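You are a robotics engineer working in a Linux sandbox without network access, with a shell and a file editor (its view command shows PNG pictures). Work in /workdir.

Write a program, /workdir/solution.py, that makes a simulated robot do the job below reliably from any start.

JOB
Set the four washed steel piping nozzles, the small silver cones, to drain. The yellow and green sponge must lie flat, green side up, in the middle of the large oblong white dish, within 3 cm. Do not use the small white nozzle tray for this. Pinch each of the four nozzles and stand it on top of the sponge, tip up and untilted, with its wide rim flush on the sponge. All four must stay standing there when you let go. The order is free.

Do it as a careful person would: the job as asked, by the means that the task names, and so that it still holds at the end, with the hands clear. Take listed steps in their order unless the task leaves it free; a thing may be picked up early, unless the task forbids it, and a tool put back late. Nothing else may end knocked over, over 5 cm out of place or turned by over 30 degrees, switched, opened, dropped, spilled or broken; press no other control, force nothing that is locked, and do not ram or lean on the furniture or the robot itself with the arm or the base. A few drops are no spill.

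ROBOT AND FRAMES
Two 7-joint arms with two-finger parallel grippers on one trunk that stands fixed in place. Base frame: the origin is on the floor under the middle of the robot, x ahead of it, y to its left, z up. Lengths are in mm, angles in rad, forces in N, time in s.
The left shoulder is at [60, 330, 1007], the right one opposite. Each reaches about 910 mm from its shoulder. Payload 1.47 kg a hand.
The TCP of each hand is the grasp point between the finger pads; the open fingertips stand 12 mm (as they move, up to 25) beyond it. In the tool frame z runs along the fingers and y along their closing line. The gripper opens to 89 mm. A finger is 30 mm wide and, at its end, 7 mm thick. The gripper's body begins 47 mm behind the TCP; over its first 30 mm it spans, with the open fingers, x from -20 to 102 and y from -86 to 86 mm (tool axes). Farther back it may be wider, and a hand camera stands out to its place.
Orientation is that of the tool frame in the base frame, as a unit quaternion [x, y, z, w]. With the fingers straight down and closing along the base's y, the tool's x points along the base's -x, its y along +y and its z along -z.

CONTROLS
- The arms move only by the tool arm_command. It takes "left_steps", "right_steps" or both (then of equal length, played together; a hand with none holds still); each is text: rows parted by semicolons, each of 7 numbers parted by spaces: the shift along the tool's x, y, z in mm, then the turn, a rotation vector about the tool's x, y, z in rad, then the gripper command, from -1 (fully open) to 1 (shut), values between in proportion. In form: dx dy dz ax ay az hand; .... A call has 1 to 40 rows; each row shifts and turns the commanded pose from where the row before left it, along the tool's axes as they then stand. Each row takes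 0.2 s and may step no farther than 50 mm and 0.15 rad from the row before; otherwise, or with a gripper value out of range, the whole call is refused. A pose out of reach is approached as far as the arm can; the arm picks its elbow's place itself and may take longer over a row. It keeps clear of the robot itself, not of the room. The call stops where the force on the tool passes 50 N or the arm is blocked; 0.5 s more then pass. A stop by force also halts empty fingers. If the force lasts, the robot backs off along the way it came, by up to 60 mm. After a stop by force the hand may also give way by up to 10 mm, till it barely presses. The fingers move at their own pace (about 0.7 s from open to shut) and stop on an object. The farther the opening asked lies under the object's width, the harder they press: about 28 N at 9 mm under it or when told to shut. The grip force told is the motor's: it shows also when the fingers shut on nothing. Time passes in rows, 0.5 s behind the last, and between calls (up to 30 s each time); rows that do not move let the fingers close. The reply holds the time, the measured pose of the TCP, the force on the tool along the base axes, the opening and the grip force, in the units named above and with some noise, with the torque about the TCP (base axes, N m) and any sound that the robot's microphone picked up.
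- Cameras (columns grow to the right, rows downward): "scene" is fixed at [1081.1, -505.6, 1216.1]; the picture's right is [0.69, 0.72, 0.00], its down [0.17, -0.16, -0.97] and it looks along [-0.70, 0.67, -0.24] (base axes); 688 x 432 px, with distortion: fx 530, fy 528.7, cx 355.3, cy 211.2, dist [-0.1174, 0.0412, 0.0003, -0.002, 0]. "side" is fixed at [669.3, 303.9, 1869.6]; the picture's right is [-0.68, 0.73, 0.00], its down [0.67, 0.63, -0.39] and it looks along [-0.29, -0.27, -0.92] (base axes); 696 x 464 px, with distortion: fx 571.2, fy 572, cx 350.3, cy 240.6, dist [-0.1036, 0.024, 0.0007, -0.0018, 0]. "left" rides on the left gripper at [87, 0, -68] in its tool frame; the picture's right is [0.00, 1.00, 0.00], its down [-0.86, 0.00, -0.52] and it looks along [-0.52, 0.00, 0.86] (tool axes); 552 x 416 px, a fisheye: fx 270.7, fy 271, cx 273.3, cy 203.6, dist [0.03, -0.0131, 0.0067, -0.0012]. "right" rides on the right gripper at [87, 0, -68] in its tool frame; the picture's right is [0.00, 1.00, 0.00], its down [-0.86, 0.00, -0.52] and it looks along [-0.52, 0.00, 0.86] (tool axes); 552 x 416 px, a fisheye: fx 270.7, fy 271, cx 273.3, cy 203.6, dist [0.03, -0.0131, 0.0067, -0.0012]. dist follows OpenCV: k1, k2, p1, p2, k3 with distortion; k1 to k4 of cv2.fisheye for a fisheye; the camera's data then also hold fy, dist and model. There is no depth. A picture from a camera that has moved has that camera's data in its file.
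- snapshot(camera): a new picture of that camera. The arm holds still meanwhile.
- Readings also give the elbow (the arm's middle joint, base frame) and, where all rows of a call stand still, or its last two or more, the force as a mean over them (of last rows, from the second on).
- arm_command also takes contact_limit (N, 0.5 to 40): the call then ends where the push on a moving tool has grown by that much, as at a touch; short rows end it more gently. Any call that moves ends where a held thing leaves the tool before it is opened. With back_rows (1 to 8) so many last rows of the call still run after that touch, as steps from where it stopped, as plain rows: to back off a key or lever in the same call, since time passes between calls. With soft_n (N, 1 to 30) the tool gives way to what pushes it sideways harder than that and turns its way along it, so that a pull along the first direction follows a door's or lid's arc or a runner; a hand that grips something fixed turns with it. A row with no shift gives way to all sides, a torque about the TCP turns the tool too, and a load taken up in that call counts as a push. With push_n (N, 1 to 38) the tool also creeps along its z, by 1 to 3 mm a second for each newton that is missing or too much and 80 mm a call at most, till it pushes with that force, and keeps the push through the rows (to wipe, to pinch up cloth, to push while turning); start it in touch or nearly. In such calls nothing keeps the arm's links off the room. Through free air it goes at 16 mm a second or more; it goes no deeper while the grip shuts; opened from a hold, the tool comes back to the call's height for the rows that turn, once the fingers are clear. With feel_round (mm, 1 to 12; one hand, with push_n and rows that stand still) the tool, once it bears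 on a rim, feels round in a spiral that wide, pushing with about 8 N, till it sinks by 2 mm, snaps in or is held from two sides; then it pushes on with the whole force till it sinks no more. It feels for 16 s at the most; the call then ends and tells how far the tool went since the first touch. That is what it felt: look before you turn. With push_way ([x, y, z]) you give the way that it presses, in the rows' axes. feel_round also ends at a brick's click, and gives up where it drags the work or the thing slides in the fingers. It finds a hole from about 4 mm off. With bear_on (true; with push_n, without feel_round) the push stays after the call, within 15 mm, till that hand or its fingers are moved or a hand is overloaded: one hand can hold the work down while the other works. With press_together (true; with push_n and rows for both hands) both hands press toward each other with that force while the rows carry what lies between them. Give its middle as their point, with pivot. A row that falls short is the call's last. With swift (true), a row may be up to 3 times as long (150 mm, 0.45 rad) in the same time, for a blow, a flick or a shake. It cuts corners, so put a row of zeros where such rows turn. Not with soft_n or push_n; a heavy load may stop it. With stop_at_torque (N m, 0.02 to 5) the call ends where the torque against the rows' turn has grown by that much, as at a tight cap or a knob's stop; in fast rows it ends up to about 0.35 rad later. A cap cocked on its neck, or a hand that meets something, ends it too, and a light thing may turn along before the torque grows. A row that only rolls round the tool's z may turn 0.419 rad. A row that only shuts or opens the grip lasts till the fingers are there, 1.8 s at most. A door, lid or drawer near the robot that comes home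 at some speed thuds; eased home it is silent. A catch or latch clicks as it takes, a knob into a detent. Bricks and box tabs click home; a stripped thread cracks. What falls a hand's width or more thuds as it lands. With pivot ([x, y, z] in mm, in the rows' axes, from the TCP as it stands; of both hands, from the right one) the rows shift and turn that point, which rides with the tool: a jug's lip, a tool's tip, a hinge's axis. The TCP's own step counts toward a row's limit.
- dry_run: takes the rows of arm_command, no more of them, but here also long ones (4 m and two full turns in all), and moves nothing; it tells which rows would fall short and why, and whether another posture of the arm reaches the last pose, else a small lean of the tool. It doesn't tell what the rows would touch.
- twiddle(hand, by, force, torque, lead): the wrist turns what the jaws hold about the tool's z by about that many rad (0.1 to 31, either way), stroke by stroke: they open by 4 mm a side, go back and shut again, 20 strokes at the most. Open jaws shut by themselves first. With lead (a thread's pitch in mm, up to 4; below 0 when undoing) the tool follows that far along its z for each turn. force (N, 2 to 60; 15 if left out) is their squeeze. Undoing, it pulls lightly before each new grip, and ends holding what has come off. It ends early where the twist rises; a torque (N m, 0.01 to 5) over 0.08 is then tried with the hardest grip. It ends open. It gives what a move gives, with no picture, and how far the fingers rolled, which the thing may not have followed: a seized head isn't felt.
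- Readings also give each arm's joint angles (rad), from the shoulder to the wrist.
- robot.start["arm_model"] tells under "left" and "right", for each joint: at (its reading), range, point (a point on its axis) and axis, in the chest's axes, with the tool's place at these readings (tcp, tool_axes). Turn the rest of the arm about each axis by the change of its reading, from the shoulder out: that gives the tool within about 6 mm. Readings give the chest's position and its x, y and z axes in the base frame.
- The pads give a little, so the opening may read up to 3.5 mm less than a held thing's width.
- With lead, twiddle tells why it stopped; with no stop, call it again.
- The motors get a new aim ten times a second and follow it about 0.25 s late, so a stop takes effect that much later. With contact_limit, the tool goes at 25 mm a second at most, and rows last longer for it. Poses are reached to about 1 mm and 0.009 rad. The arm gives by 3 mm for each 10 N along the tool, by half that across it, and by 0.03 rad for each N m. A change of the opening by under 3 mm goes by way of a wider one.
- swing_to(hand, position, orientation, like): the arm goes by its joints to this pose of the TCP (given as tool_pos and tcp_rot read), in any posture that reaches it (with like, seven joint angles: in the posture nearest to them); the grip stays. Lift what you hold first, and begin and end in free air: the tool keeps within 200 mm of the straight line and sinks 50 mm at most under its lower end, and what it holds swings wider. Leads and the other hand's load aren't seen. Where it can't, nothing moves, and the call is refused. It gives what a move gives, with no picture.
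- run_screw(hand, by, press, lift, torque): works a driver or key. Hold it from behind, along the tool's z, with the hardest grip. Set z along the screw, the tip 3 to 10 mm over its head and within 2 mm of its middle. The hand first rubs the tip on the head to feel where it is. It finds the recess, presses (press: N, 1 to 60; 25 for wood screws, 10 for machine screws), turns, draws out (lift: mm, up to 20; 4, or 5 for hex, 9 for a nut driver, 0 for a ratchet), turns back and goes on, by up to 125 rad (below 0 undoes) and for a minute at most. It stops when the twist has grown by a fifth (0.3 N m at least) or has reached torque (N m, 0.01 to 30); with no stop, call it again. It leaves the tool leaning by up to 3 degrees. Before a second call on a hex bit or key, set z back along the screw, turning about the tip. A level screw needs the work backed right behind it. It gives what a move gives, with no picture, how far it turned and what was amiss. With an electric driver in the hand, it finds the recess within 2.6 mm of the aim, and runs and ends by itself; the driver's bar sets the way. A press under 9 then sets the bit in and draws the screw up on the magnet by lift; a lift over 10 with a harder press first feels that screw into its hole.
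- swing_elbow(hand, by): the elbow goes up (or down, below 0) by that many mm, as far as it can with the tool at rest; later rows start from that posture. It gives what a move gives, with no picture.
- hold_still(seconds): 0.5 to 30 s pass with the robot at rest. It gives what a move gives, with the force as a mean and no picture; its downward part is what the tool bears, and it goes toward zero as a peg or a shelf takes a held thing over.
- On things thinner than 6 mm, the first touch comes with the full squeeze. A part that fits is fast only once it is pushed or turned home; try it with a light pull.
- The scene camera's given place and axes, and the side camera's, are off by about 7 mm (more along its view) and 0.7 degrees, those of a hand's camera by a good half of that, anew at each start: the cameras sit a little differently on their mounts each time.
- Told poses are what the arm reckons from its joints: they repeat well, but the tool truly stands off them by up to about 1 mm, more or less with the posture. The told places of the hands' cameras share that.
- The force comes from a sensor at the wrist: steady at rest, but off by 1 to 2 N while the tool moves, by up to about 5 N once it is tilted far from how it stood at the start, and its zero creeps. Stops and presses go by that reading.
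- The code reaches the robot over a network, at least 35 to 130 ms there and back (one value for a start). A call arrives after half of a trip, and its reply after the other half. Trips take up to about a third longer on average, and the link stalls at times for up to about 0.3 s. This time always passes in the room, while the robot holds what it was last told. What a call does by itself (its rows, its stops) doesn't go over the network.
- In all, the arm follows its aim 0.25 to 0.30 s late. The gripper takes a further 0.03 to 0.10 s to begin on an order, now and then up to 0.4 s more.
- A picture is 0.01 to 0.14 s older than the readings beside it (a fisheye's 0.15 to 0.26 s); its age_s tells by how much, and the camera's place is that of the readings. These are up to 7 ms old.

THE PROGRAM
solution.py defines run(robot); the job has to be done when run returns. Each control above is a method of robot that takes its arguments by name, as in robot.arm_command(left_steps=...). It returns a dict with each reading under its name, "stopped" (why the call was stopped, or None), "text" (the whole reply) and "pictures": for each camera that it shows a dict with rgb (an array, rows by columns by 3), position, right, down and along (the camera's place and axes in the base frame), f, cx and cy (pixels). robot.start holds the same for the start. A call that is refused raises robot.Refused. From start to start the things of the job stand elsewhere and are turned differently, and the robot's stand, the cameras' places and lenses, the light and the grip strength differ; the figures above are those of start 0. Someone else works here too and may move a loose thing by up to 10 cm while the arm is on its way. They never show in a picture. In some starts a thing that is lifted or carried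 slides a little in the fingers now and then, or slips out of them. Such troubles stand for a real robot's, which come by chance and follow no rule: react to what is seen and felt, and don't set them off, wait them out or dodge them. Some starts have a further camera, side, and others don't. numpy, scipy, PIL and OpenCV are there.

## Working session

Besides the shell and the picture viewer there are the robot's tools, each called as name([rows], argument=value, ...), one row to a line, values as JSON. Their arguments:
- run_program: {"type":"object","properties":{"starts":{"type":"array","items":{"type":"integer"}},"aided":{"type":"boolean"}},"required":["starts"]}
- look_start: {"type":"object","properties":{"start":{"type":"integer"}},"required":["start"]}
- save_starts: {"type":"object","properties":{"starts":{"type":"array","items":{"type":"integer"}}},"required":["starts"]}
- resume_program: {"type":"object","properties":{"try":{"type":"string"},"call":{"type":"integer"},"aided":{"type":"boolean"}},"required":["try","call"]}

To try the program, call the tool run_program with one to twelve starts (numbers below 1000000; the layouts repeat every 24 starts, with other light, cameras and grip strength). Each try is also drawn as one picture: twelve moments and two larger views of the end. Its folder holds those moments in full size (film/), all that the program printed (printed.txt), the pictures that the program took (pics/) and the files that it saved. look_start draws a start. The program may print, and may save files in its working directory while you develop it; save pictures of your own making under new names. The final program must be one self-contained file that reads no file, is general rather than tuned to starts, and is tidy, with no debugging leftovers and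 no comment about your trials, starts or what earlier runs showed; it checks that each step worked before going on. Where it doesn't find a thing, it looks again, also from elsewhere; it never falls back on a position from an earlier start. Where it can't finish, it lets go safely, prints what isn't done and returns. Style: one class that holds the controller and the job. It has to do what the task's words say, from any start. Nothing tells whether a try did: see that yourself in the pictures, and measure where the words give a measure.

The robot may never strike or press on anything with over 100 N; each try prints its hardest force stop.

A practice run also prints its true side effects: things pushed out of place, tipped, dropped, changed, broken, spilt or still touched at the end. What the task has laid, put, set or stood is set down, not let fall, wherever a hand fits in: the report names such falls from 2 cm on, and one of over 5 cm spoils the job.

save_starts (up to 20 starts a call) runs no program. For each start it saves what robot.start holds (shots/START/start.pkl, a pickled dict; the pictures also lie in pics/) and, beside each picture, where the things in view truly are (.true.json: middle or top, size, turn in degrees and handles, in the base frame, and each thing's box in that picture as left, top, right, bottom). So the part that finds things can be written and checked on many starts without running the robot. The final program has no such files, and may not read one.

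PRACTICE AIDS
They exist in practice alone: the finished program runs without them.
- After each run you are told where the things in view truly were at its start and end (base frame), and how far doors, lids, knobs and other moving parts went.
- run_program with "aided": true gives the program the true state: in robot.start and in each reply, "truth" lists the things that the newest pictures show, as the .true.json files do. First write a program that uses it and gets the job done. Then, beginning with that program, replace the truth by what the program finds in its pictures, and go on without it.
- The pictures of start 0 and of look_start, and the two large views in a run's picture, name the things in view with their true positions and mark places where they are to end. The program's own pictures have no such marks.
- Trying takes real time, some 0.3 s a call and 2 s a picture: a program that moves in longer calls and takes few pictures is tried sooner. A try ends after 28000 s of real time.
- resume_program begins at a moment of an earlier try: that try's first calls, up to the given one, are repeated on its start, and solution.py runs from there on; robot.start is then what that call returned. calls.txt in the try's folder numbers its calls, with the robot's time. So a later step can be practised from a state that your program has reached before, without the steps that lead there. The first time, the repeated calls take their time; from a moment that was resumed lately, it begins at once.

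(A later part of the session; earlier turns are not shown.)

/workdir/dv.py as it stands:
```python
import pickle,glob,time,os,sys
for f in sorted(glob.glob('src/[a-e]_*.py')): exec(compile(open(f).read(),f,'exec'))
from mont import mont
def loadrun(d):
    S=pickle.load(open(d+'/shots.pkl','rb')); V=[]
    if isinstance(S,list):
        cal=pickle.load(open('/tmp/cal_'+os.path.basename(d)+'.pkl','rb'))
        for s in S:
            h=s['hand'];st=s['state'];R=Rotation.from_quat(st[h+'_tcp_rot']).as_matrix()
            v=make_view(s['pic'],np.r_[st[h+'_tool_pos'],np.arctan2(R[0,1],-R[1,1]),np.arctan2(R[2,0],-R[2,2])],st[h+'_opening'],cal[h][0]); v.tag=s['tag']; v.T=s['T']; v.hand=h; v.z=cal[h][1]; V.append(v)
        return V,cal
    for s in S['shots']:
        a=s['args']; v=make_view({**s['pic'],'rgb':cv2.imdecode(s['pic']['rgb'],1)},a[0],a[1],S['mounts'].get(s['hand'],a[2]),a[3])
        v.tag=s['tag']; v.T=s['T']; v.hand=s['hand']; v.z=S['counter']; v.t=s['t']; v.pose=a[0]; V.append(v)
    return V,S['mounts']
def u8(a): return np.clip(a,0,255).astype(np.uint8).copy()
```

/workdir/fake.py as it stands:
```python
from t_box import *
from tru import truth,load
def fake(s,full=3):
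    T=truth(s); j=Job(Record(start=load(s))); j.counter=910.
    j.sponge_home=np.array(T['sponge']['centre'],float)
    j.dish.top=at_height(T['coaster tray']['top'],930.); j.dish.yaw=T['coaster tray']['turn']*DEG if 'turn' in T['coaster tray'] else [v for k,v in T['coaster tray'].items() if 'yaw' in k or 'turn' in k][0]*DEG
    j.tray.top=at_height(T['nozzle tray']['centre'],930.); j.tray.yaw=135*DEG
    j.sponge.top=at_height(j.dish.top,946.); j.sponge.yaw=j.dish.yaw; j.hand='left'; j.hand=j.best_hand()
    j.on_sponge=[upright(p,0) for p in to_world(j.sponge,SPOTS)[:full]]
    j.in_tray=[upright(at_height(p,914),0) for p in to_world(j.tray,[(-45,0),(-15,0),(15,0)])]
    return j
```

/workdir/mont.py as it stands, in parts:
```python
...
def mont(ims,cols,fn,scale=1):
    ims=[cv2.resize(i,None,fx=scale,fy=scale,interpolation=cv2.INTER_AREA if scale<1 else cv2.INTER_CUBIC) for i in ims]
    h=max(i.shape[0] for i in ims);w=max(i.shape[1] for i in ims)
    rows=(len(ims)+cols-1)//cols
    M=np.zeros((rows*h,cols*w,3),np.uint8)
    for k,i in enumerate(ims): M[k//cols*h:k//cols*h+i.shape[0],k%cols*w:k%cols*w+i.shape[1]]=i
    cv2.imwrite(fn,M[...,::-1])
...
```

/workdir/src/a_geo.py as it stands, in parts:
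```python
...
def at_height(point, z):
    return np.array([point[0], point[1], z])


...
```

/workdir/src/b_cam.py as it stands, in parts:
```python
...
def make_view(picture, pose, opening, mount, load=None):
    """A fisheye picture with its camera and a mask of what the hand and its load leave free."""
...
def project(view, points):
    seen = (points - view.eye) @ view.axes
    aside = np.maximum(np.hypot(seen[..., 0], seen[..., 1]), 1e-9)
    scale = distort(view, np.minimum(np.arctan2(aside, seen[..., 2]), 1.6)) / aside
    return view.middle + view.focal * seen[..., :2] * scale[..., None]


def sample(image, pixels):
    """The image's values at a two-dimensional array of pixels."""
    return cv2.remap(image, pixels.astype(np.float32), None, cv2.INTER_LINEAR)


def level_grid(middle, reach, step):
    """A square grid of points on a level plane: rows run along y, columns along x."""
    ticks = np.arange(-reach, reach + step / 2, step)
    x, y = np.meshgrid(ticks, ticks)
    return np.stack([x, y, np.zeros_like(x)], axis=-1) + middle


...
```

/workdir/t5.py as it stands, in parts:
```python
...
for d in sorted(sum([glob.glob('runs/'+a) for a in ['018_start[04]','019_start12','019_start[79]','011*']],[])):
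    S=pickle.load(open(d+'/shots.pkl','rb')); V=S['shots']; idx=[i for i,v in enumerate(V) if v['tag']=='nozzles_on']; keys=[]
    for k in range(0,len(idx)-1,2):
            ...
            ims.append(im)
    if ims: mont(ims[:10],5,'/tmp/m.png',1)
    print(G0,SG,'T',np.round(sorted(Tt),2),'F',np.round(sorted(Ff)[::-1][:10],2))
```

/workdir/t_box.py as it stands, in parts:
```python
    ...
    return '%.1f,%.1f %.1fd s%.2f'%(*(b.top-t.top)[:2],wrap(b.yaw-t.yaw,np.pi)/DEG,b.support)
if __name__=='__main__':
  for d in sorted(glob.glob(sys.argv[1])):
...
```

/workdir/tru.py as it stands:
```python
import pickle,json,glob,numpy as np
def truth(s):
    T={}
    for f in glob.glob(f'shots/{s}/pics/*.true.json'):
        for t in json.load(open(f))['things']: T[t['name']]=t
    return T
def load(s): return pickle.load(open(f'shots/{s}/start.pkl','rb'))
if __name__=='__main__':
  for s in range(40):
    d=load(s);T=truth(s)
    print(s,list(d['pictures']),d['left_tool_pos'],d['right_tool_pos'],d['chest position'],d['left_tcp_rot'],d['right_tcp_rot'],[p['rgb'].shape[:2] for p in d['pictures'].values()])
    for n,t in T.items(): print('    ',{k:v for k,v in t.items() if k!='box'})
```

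```bash
cd /workdir && grep "PLAN\|TROUBLE\|stopped\|strays.*(\[\|tray', \|nozzle t'\|'L'\|white di" runs/021_start10/log.txt | sed 's/ cost / /g; s/stopped in row/stop/; s/(right hand)//' | cut -c1-260 | head -40; echo == 16; grep -m1 -B3 TROUBLE runs/021_start16/log.txt
```

```text
PLAN lean 15 off [-5.8  0.  29.5] pick 0.1 tw 3 place 0.0 tw -1 lean 15  0.0s
    82.7 set_down r 600 89 945.2 h37 l15 e3.9 F 1.4 op 54.1 5.6 J1.1,0.7,-0.6 stop 14 : the forc ('sponge', [603, 92, 930], None)
PLAN lean 6 off [ 3.3  0.  31.9] pick 6.2 tw 119 place 3.3 tw -2 lean 10  0.2s
TROUBLE the load cannot be brought to its place
   124.7 recover r 646 21 950.4 h71 l9 e13.7 F 0.6 op 16.5 11.9 J3.0,-1.2,-1.6 stop 17 : the forc ('fluted n', [648, 29, 932], 3)
   strays #31 [601.  90.] (225, 125) [([650.2, 28.4, 913.3], 'U', -38.92)]
   strays #35 [650.  28.] (185, 50) [([650.3, 28.6, 913.3], 'U', -20.95)]
PLAN lean 6 off [ 3.3  0.  31.9] pick 3.9 tw -31 place 3.3 tw -2 lean 10  0.1s
PLAN lean 6 off [ 3.3  0.  31.9] pick 1.7 tw -45 place 1.1 tw 31 lean 6  0.1s
PLAN lean 6 off [ 3.3  0.  31.9] pick 1.6 tw -42 place 1.1 tw -32 lean 6  0.1s
PLAN lean 6 off [ 3.3  0.  31.9] pick 4.1 tw -55 place 1.1 tw 31 lean 6  0.1s
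   287.2 carry r 620 -134 976.5 h18 l6 e195.0 F -0.3 op 12.5 0.0 J0.1,0.3,0.3 stop 17 : the held ('star noz', [616, -152, 921], 100)
TROUBLE nothing is between the fingers
   nozzles on nozzle tray [[-31.4, 16.3, 'L']]
PLAN lean 0 off [ 0.  15.9 26.3] pick 8.1 tw 18 place 0.8 tw -9 lean 0  0.1s
   311.7 take r 612 -151 939.2 h36 l0  F 0.2 op 38.3 27.2 J0.1,0.4,0.2  ('star noz', [614, -150, 922], 100) ('nozzle t', [624, -199, 920], 0)
   314.8 carry r 587 -66 970.8 h18 l-0 e3.8 F 0.2 op 30.0 0.1 J0.3,0.4,0.2 stop 13 : the held ('star noz', [609, -110, 921], 100) ('nozzle t', [606, -153, 920], 0)
TROUBLE nothing is between the fingers
   nozzles on nozzle tray [[-24.7, 19.5, 'L']]
TROUBLE the hand has no room or reach for a grip
   nozzles on nozzle tray [[-23.8, 17.0, 'L']]
TROUBLE the hand has no room or reach for a grip
   nozzles on nozzle tray [[-23.7, 17.0, 'L']]
TROUBLE the hand has no room or reach for a grip
== 16
   nozzles on nozzle tray [[-14.9, 0.0], [44.6, -0.1], [14.4, 0.1], [-44.6, -0.2]]
    70.8 look r 539 192 980.5 h47 l30 e0.8 F 0.2 op 88.9 0.1 J1.4,0.6,-0.7 
   notice #15 sponge (array([566.5, 221.9, 942. ]), np.float64(-44.5)) 0.0s
TROUBLE the hand has no room or reach for a grip
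```

```bash
cd /workdir && grep -B6 -A2 "TROUBLE the load" runs/021_start10/log.txt | cut -c1-330; grep -A5 "off \[ 0.  15.9" runs/021_start10/log.txt | cut -c1-160; cat > crop.py <<'E'
from t_box import *
def mv(s): return make_view({**s['pic'],'rgb':cv2.imdecode(s['pic']['rgb'],1)},*s['args'])
if __name__=='__main__':
  ims=[]
  for a in sys.argv[1:]:
    d,idx=a.split(':'); S=pickle.load(open(glob.glob('runs/'+d)[0]+'/shots.pkl','rb'))['shots']
    for i in idx.split(','):
        v=mv(S[int(i)]); g=level_grid(at_height(v.eye,940),60,0.4); im=u8(sample(v.rgb,project(v,g)))[::-1].copy(); cv2.putText(im,f'{d[4:]} #{i}',(5,15),0,0.5,(255,0,0),1); ims.append(im)
  mont(ims,min(5,len(ims)),'/tmp/m.png',1)
E
python3 crop.py 021_start2:13,14 021_start3:69,71,145 021_start10:-1,-2
```

```text
   117.7 carry r 639 25 980.0 h74 l9 e93.1 F -0.1 op 16.5 12.2 J3.1,-1.2,-1.6  ('fluted n', [642, 34, 961], 4)
SHORT [6.0800e+02 3.8700e+01 9.9656e+02 1.5400e+00 1.4000e-01] [6.0928e+02 1.1196e+02 9.9629e+02 6.4000e-01 1.7000e-01] ['right hand out of reach, approached as far as the arm can: row 7 (row 7: joint 1 at its end (1 is at the shoulder); short by 8.0 mm and 0.07 rad)'] [3.058, -1.185, -1.566, 1.005, -1.192, 1.628, -0.325] [335.2
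   118.8 carry r 643 24 979.9 h72 l9 e96.0 F -0.1 op 16.5 12.3 J3.1,-1.2,-1.6  ('fluted n', [645, 32, 961], 4)
SHORT [6.3940e+02 2.5400e+01 9.8043e+02 1.2900e+00 1.6000e-01] [6.0928e+02 1.1196e+02 9.9628e+02 6.4000e-01 1.7000e-01] ['right hand out of reach, approached as far as the arm can: row 2 (row 2: joint 1 at its end (1 is at the shoulder); short by 5.0 mm and 0.035 rad)'] [3.06, -1.183, -1.573, 0.993, -1.194, 1.627, -0.304] [335.0
   120.0 carry r 646 22 980.3 h71 l9 e98.8 F -0.3 op 16.5 11.4 J3.1,-1.2,-1.6  ('fluted n', [648, 30, 961], 4)
SHORT [6.4280e+02 2.3500e+01 9.8043e+02 1.2600e+00 1.6000e-01] [6.0928e+02 1.1196e+02 9.9628e+02 6.4000e-01 1.7000e-01] ['right hand out of reach, approached as far as the arm can: row 2 (row 2: joint 1 at its end (1 is at the shoulder); short by 5.0 mm and 0.035 rad)'] [3.063, -1.183, -1.576, 0.983, -1.194, 1.627, -0.297] [335.
TROUBLE the load cannot be brought to its place
   120.8 recover r 646 20 984.3 h71 l9 e196.6 F -0.4 op 16.5 12.1 J3.1,-1.2,-1.6  ('fluted n', [649, 28, 965], 4)
SHORT [6.46000e+02 2.16000e+01 1.01976e+03 1.24000e+00 1.60000e-01] [ 6.06040e+02 -1.69050e+02  1.01976e+03  2.36000e+00  1.00000e-01] ['right hand out of reach, approached as far as the arm can: row 1 (row 1: joint 1 at its end (1 is at the shoulder); short by 9.0 mm and 0.0 rad)'] [3.065, -1.176, -1.576, 0.976, -1.192, 1.632, 
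PLAN lean 0 off [ 0.  15.9 26.3] pick cost 8.1 tw 18 place cost 0.8 tw -9 lean 0  0.1s
   307.4 take r 612 -149 979.9 h36 l0 e0.8 F 0.1 op 45.9 0.0 J0.1,0.4,0.2 
   309.8 take r 612 -151 938.7 h36 l0 e1.1 F 0.0 op 45.9 0.1 J0.1,0.4,0.2 
   311.7 take r 612 -151 939.2 h36 l0  F 0.2 op 38.3 27.2 J0.1,0.4,0.2  ('star noz', [614, -150, 922], 100) ('nozzle t', [624, -199, 920], 0)
   314.8 carry r 587 -66 970.8 h18 l-0 e3.8 F 0.2 op 30.0 0.1 J0.3,0.4,0.2 stopped in row 13 (right hand): the held ('star noz', [609, -110, 921], 100) ('nozzle
TROUBLE nothing is between the fingers
```

View /tmp/m.png

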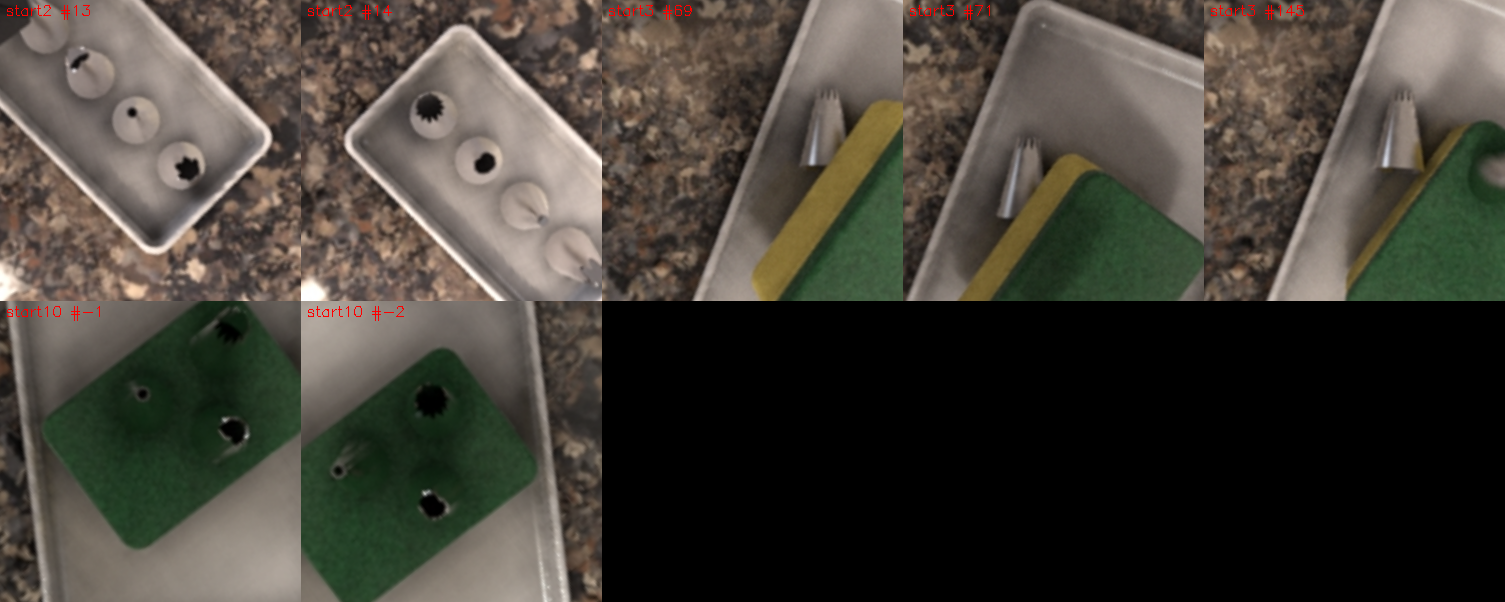

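```bash
cd /workdir && grep " r .* J" runs/021_start10/log.txt | head -34 | tail -20 | sed 's/ F .* J/ J/' | cut -c1-75; grep -l swing_elbow *.py; python3 - <<'E'
from fake import *
print([np.round(j['range'],2).tolist() for j in load(0)['arm_model']['right']['joints']] if 'joints' in load(0)['arm_model']['right'] else load(0)['arm_model']['right'])
print(truth(16)['sponge'])
E
grep "survey\|look" runs/021_start16/log.txt | cut -c1-50 | sed -n '5,13p'
```

```text
    74.1 take r 522 -88 940.6 h30 l15  J1.3,0.0,-0.8 
    79.0 carry r 599 89 974.0 h36 l15 e1.4 J1.1,0.6,-0.6  ('sponge', [602, 
    82.7 set_down r 600 89 945.2 h37 l15 e3.9 J1.1,0.7,-0.6 stopped in row 
    84.1 set_down r 600 89 944.5 h37 l15  J1.1,0.7,-0.6 
    85.5 set_down r 594 85 988.6 h37 l15 e0.2 J1.1,0.6,-0.7 
    87.5 look r 569 65 1037.9 h38 l30 e0.6 J1.3,0.3,-0.7 
    89.0 look r 585 77 1017.5 h38 l30 e0.2 J1.3,0.4,-0.7 
    90.2 look r 553 53 1017.5 h38 l30 e0.2 J1.4,0.2,-0.8 
    96.3 look r 614 -224 986.5 h11 l30 e1.1 J1.2,-0.0,-1.0 
    97.8 look r 574 -187 985.5 h15 l30 e0.5 J1.2,-0.2,-0.9 
   102.0 look r 563 -178 986.0 h17 l30 e0.8 J1.2,-0.2,-0.9 
   106.6 take r 606 -169 984.5 h135 l6 e0.6 J2.5,-0.7,-1.9 
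   108.8 take r 607 -169 945.5 h135 l6 e1.0 J2.5,-0.7,-2.0 
   110.0 take r 607 -169 945.5 h135 l6  J2.5,-0.7,-1.9 
   115.4 carry r 608 39 992.6 h88 l8 e73.4 J3.1,-1.1,-1.6  ('fluted n', [60
   117.7 carry r 639 25 980.0 h74 l9 e93.1 J3.1,-1.2,-1.6  ('fluted n', [64
   118.8 carry r 643 24 979.9 h72 l9 e96.0 J3.1,-1.2,-1.6  ('fluted n', [64
   120.0 carry r 646 22 980.3 h71 l9 e98.8 J3.1,-1.2,-1.6  ('fluted n', [64
   120.8 recover r 646 20 984.3 h71 l9 e196.6 J3.1,-1.2,-1.6  ('fluted n', 
   124.7 recover r 646 21 950.4 h71 l9 e13.7 J3.0,-1.2,-1.6 stopped in row 
x1.py
{'at': [0.72065, -0.17122, -0.09111, 1.45979, -0.0171, 1.85214, -2.51484], 'range': [[-3.05433, 3.05433], [-2.02458, 2.05949], [-3.05433, 3.05433], [-0.05236, 3.15905], [-3.05433, 3.05433], [-1.65806, 3.10669], [-3.05433, 3.05433]], 'point': [[60.0, -330.0, 0.0], [60.0, -330.0, 0.0], [22.5, -362.9, 288.7], [64.4, -332.5, 297.6], [314.2, -153.3, 467.2], [314.2, -153.3, 467.2], [375.8, -108.8, 370.2]], 'axis': [[0.0, 0.0, 1.0], [-0.6599, 0.7513, 0.0], [-0.128, -0.1124, 0.9854], [-0.5898, 0.8074, 0.0155], [0.7782, 0.5632, 0.2778], [-0.5861, 0.8103, -0.0009], [0.0006, -0.0007, -1.0]], 'slides': [False, False, False, False, False, False, False], 'tcp': [375.9, -108.9, 220.4], 'tool_axes': [[-1.0, 0.0005, -0.0006], [0.0005, 1.0, -0.0007], [0.0006, -0.0007, -1.0]]}
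{'name': 'sponge', 'centre': [566.0, 223.0, 926.0], 'corners': [[513.0, 233.0, 913.0], [577.0, 170.0, 913.0], [619.0, 213.0, 913.0], [556.0, 276.0, 927.0]], 'top_z': 942.0, 'box': [294, 210, 361, 271]}
    19.7 survey l 409 22 1100.5 h10 l-5 e0.7 F 0.1
    34.3 survey r 453 -122 1242.7 h110 l15 e0.4 F 
    37.5 survey r 528 -2 1277.3 h35 l31 e1.4 F -0.
    40.8 survey r 558 -130 1206.6 h-45 l20 e0.8 F 
    44.5 survey r 477 -42 1091.1 h40 l50 e1.4 F -0
    47.5 survey r 410 -25 1100.9 h-10 l-5 e0.8 F 0
    52.7 look r 426 -9 1037.6 h41 l30 e0.9 F 0.1 o
    55.2 look r 552 179 1014.2 h46 l30 e0.4 F 0.0 
    56.5 look r 525 205 1014.1 h49 l30 e0.6 F 0.0 
```

```bash
cd /workdir && cat mk.sh && wc -l src/*.py && cat src/a_*.py
```

```text
#!/bin/bash
cd /workdir; cat src/[a-e]_*.py "$@" > solution.py; python3 -m py_compile solution.py && wc -l solution.py
  230 src/a_geo.py
  119 src/b_cam.py
  135 src/c_box.py
  137 src/d_noz.py
  491 src/e_job.py
 1112 total
"""Lay the sponge in the large dish and stand the four piping nozzles on it.

Lengths are in mm and angles in rad, in the robot's base frame. A pose is an array of the
TCP's x, y and z, the heading (where the camera's side of the hand faces) and the lean of
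the fingers that way.
"""
from contextlib import suppress
from itertools import combinations, product
from types import SimpleNamespace as Record

import cv2
import numpy as np
from scipy import ndimage
from scipy.optimize import least_squares
from scipy.spatial.transform import Rotation

UP = np.array([0.0, 0.0, 1.0])
DEG = np.pi / 180
SIDE = {"left": 1, "right": -1}

SPONGE = Record(name="sponge", length=90, width=60, height=32, corner=7)
DISH = Record(name="dish", length=200, width=130, height=20, corner=9)
TRAY = Record(name="nozzle tray", length=130, width=75, height=20, corner=9)
WALL = 4  # thickness of the dish's and the tray's walls and floor
NOZZLE_HEIGHT = 34
NOZZLE_RADIUS = 10.3
NOZZLE_TAPER = 0.21  # radius lost for each mm of height
SPOTS = np.array([(-27, -13.5), (-9, 13.5), (9, -13.5), (27, 13.5)])  # a zigzag leaves the fingers room

SHOULDER = np.array([60, 330, 1007])
SPAN = 640  # the most that is asked of an arm from its shoulder to its wrist
EASY_POSTURE = [0.5, 0, 0, 1.6, 0, 1.4, 0]
OPEN = 89
PAD_HALF = 15
ROW_TIME = 0.2
ROUNDS = 24
TURNS = np.arange(0, 360, 15) * DEG
# Where the left hand's camera surveys the counter from: x, y, z, heading and lean in degrees.
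SURVEY = ((430, 60, 1330, -110, 15), (560, -20, 1380, -35, 31), (600, 170, 1300, 45, 20),
          (480, 40, 1200, -40, 50), (500, 40, 1160, 10, -5))


# ---------------------------------------------------------------- geometry

def wrap(angle, period=2 * np.pi):
    return (angle + period / 2) % period - period / 2


def unit(angle):
    return np.array([np.cos(angle), np.sin(angle), 0.0])


def bearing(vector):
    return np.arctan2(vector[1], vector[0])


def apart(a, b):
    """Level distance between points."""
    return np.linalg.norm(np.subtract(a, b)[..., :2], axis=-1)


def at_height(point, z):
    return np.array([point[0], point[1], z])


def attitude(heading, lean):
    """The tool's axes, as columns."""
    ahead = unit(heading)
    return np.column_stack([np.cos(lean) * ahead + np.sin(lean) * UP,
                            unit(heading - np.pi / 2),
                            np.sin(lean) * ahead - np.cos(lean) * UP])


def level_axes(yaw):
    return np.array([unit(yaw), unit(yaw + np.pi / 2)])


def to_world(box, local):
    """Points given along and across a box, at the height of its top."""
    return box.top + np.asarray(local) @ level_axes(box.yaw)


def to_local(box, points):
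    return (points - box.top) @ level_axes(box.yaw).T


def outside(box, points):
    """Level distance of points from a box's outline, below 0 within it."""
    size = box.size
    over = np.abs(to_local(box, points)) - [size.length / 2, size.width / 2] + size.corner
    return (np.linalg.norm(np.maximum(over, 0), axis=-1)
            + np.minimum(over.max(axis=-1), 0) - size.corner)


def fingertip(opening):
    """How far the fingers reach beyond the TCP: they swing on 55 mm links."""
    return np.sqrt(55 ** 2 - (opening / 2 - 9) ** 2) - 30


def tool_axes(pose):
    return attitude(*pose[3:])


def carried(points, pose):
    """Where points given in the tool's frame are at this pose."""
    return pose[:3] + points @ tool_axes(pose).T


def pose_with(offset, point, heading, lean):
    """The pose that has the offset, given in the tool's frame, at the point."""
    return np.r_[point - attitude(heading, lean) @ offset, heading, lean]


def raised(pose, by):
    return pose + [0, 0, by, 0, 0]


def shoulder(hand):
    return SHOULDER * [1, SIDE[hand], 1]


def twist(hand, pose):
    """How far the heading is turned from straight out along the arm."""
    return wrap(pose[3] - bearing(pose[:3] - shoulder(hand)))


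def wrist(hand, pose):
    """The wrist joint: 247 mm behind the TCP and 76 mm off the tool's axis, toward the shoulder."""
    along = tool_axes(pose)[:, 2]
    flange = pose[:3] - 247 * along
    inward = np.cross(along, np.cross(shoulder(hand) - flange, along))
    return flange + 76 * inward / np.linalg.norm(inward)


def reaches(hand, pose):
    return np.linalg.norm(wrist(hand, pose) - shoulder(hand)) < SPAN and abs(twist(hand, pose)) < 150 * DEG


def leaned_out(hand, pose):
    """The pose with as much more lean as it takes to reach it."""
    while not reaches(hand, pose) and pose[4] < 60 * DEG:
        pose = pose + [0, 0, 0, 0, 2 * DEG]
    return pose


def upright(base, score):
    return Record(base=base, middle=base, axis=UP, fallen=False, score=score)


def fallen(middle, yaw, score):
    """A nozzle that lies with its middle over this point and its tip that way."""
    return Record(base=middle + NOZZLE_RADIUS * UP - NOZZLE_HEIGHT / 2 * unit(yaw), middle=middle,
                  axis=attitude(yaw, -np.arctan(NOZZLE_TAPER))[:, 0], fallen=True, score=score)


def cone_points(nozzle):
    """Rings of points on a nozzle, from its rim to its tip."""
    across = unit(bearing(nozzle.axis) + np.pi / 2)
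    ring = np.outer(np.cos(TURNS), across) + np.outer(np.sin(TURNS), np.cross(nozzle.axis, across))
    return np.vstack([nozzle.base + along * nozzle.axis + (NOZZLE_RADIUS - NOZZLE_TAPER * along) * ring
                      for along in np.linspace(0, NOZZLE_HEIGHT, 6)])


def hand_shape(opening):
    """Points on the fingers, their links and the gripper's body, in the tool's frame."""
    half, tip = opening / 2, fingertip(opening)
    points = np.array([
        *product(np.linspace(-PAD_HALF, PAD_HALF, 5), (half, half + 9), tip - np.arange(0, 41, 10)),
        *product((-12, 12), (half + 20, half + 35), (tip - 42, tip - 60)),
        *product(np.linspace(-20, 102, 7), (10, 35, 60, 86), (-47,)),
        *product((-42,), (0, 15, 30), np.arange(-160, -99, 15))])
    return np.vstack([points, points * [1, -1, 1]])


def clearance(things, points):
    """How far the nearest of the points is from the nearest rim, sponge or nozzle."""
    least = np.inf
    for thing in things:
        if hasattr(thing, "axis"):
            along = (points - thing.base) @ thing.axis
            aside = np.linalg.norm(points - thing.base - along[..., None] * thing.axis, axis=-1)
            aside -= NOZZLE_RADIUS - NOZZLE_TAPER * along
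            beyond = np.maximum(along - NOZZLE_HEIGHT, -along)
        else:
            aside = outside(thing, points)
            if thing.size is not SPONGE:
                aside = np.abs(aside + WALL / 2) - WALL / 2
            beyond = 1.5 * (points[..., 2] - thing.top[2])  # heights are known better than places
        least = np.minimum(least, np.maximum(aside, beyond).min(axis=-1))
    return least


def lifted_clear(pose, shape, things, margin):
    while clearance(things, carried(shape, pose)) < margin:
        pose = raised(pose, 4)
    return pose


def make_grip(footprint, width, squeeze, play, lean, shift, over, aside=0):
    """A pinch on a thing whose foot is shifted along the pads and aside from their middle, the
    fingertips' lowest corner being over it by so much. The offset is the foot in the tool's frame."""
    level = attitude(0, lean)
    height = over + PAD_HALF * abs(np.sin(lean)) + shift * np.sin(lean)
    offset = [shift, aside, fingertip(width(height))] - height * UP @ level
    return Record(lean=lean, offset=offset, load=offset + footprint @ level[:2],
                  shut=width(height) - squeeze, open=width(height) + play)


def nozzle_grip(lean, shift, over):
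    rim = NOZZLE_RADIUS * np.array([unit(angle)[:2] for angle in np.arange(0, 360, 30) * DEG])
    return make_grip(rim, lambda height: 2 * (NOZZLE_RADIUS - NOZZLE_TAPER * height),
                     5.5, 10, lean, shift, over)


def fallen_grip(turn, lean, shift):
    """For a lying nozzle whose tip is turned so from the heading; its foot is under its rim."""
    body = cone_points(fallen(NOZZLE_HEIGHT / 2 * unit(turn), turn, 0))[:, :2]
    pinched = body[np.abs(body[:, 0] + shift) < PAD_HALF, 1]
    grip = make_grip(body[::3], lambda height: np.ptp(pinched), 6, 10, lean, shift, 2,
                     (pinched.min() + pinched.max()) / 2)
    grip.turn = turn
    return grip


def sponge_grip(lean, over):
    sole = np.array(list(product(np.linspace(-0.5, 0.5, 9) * SPONGE.length,
                                 np.linspace(-0.5, 0.5, 7) * SPONGE.width)))
    return make_grip(sole, lambda height: SPONGE.width, 8, 20, lean, -13 * np.tan(lean), over)
```

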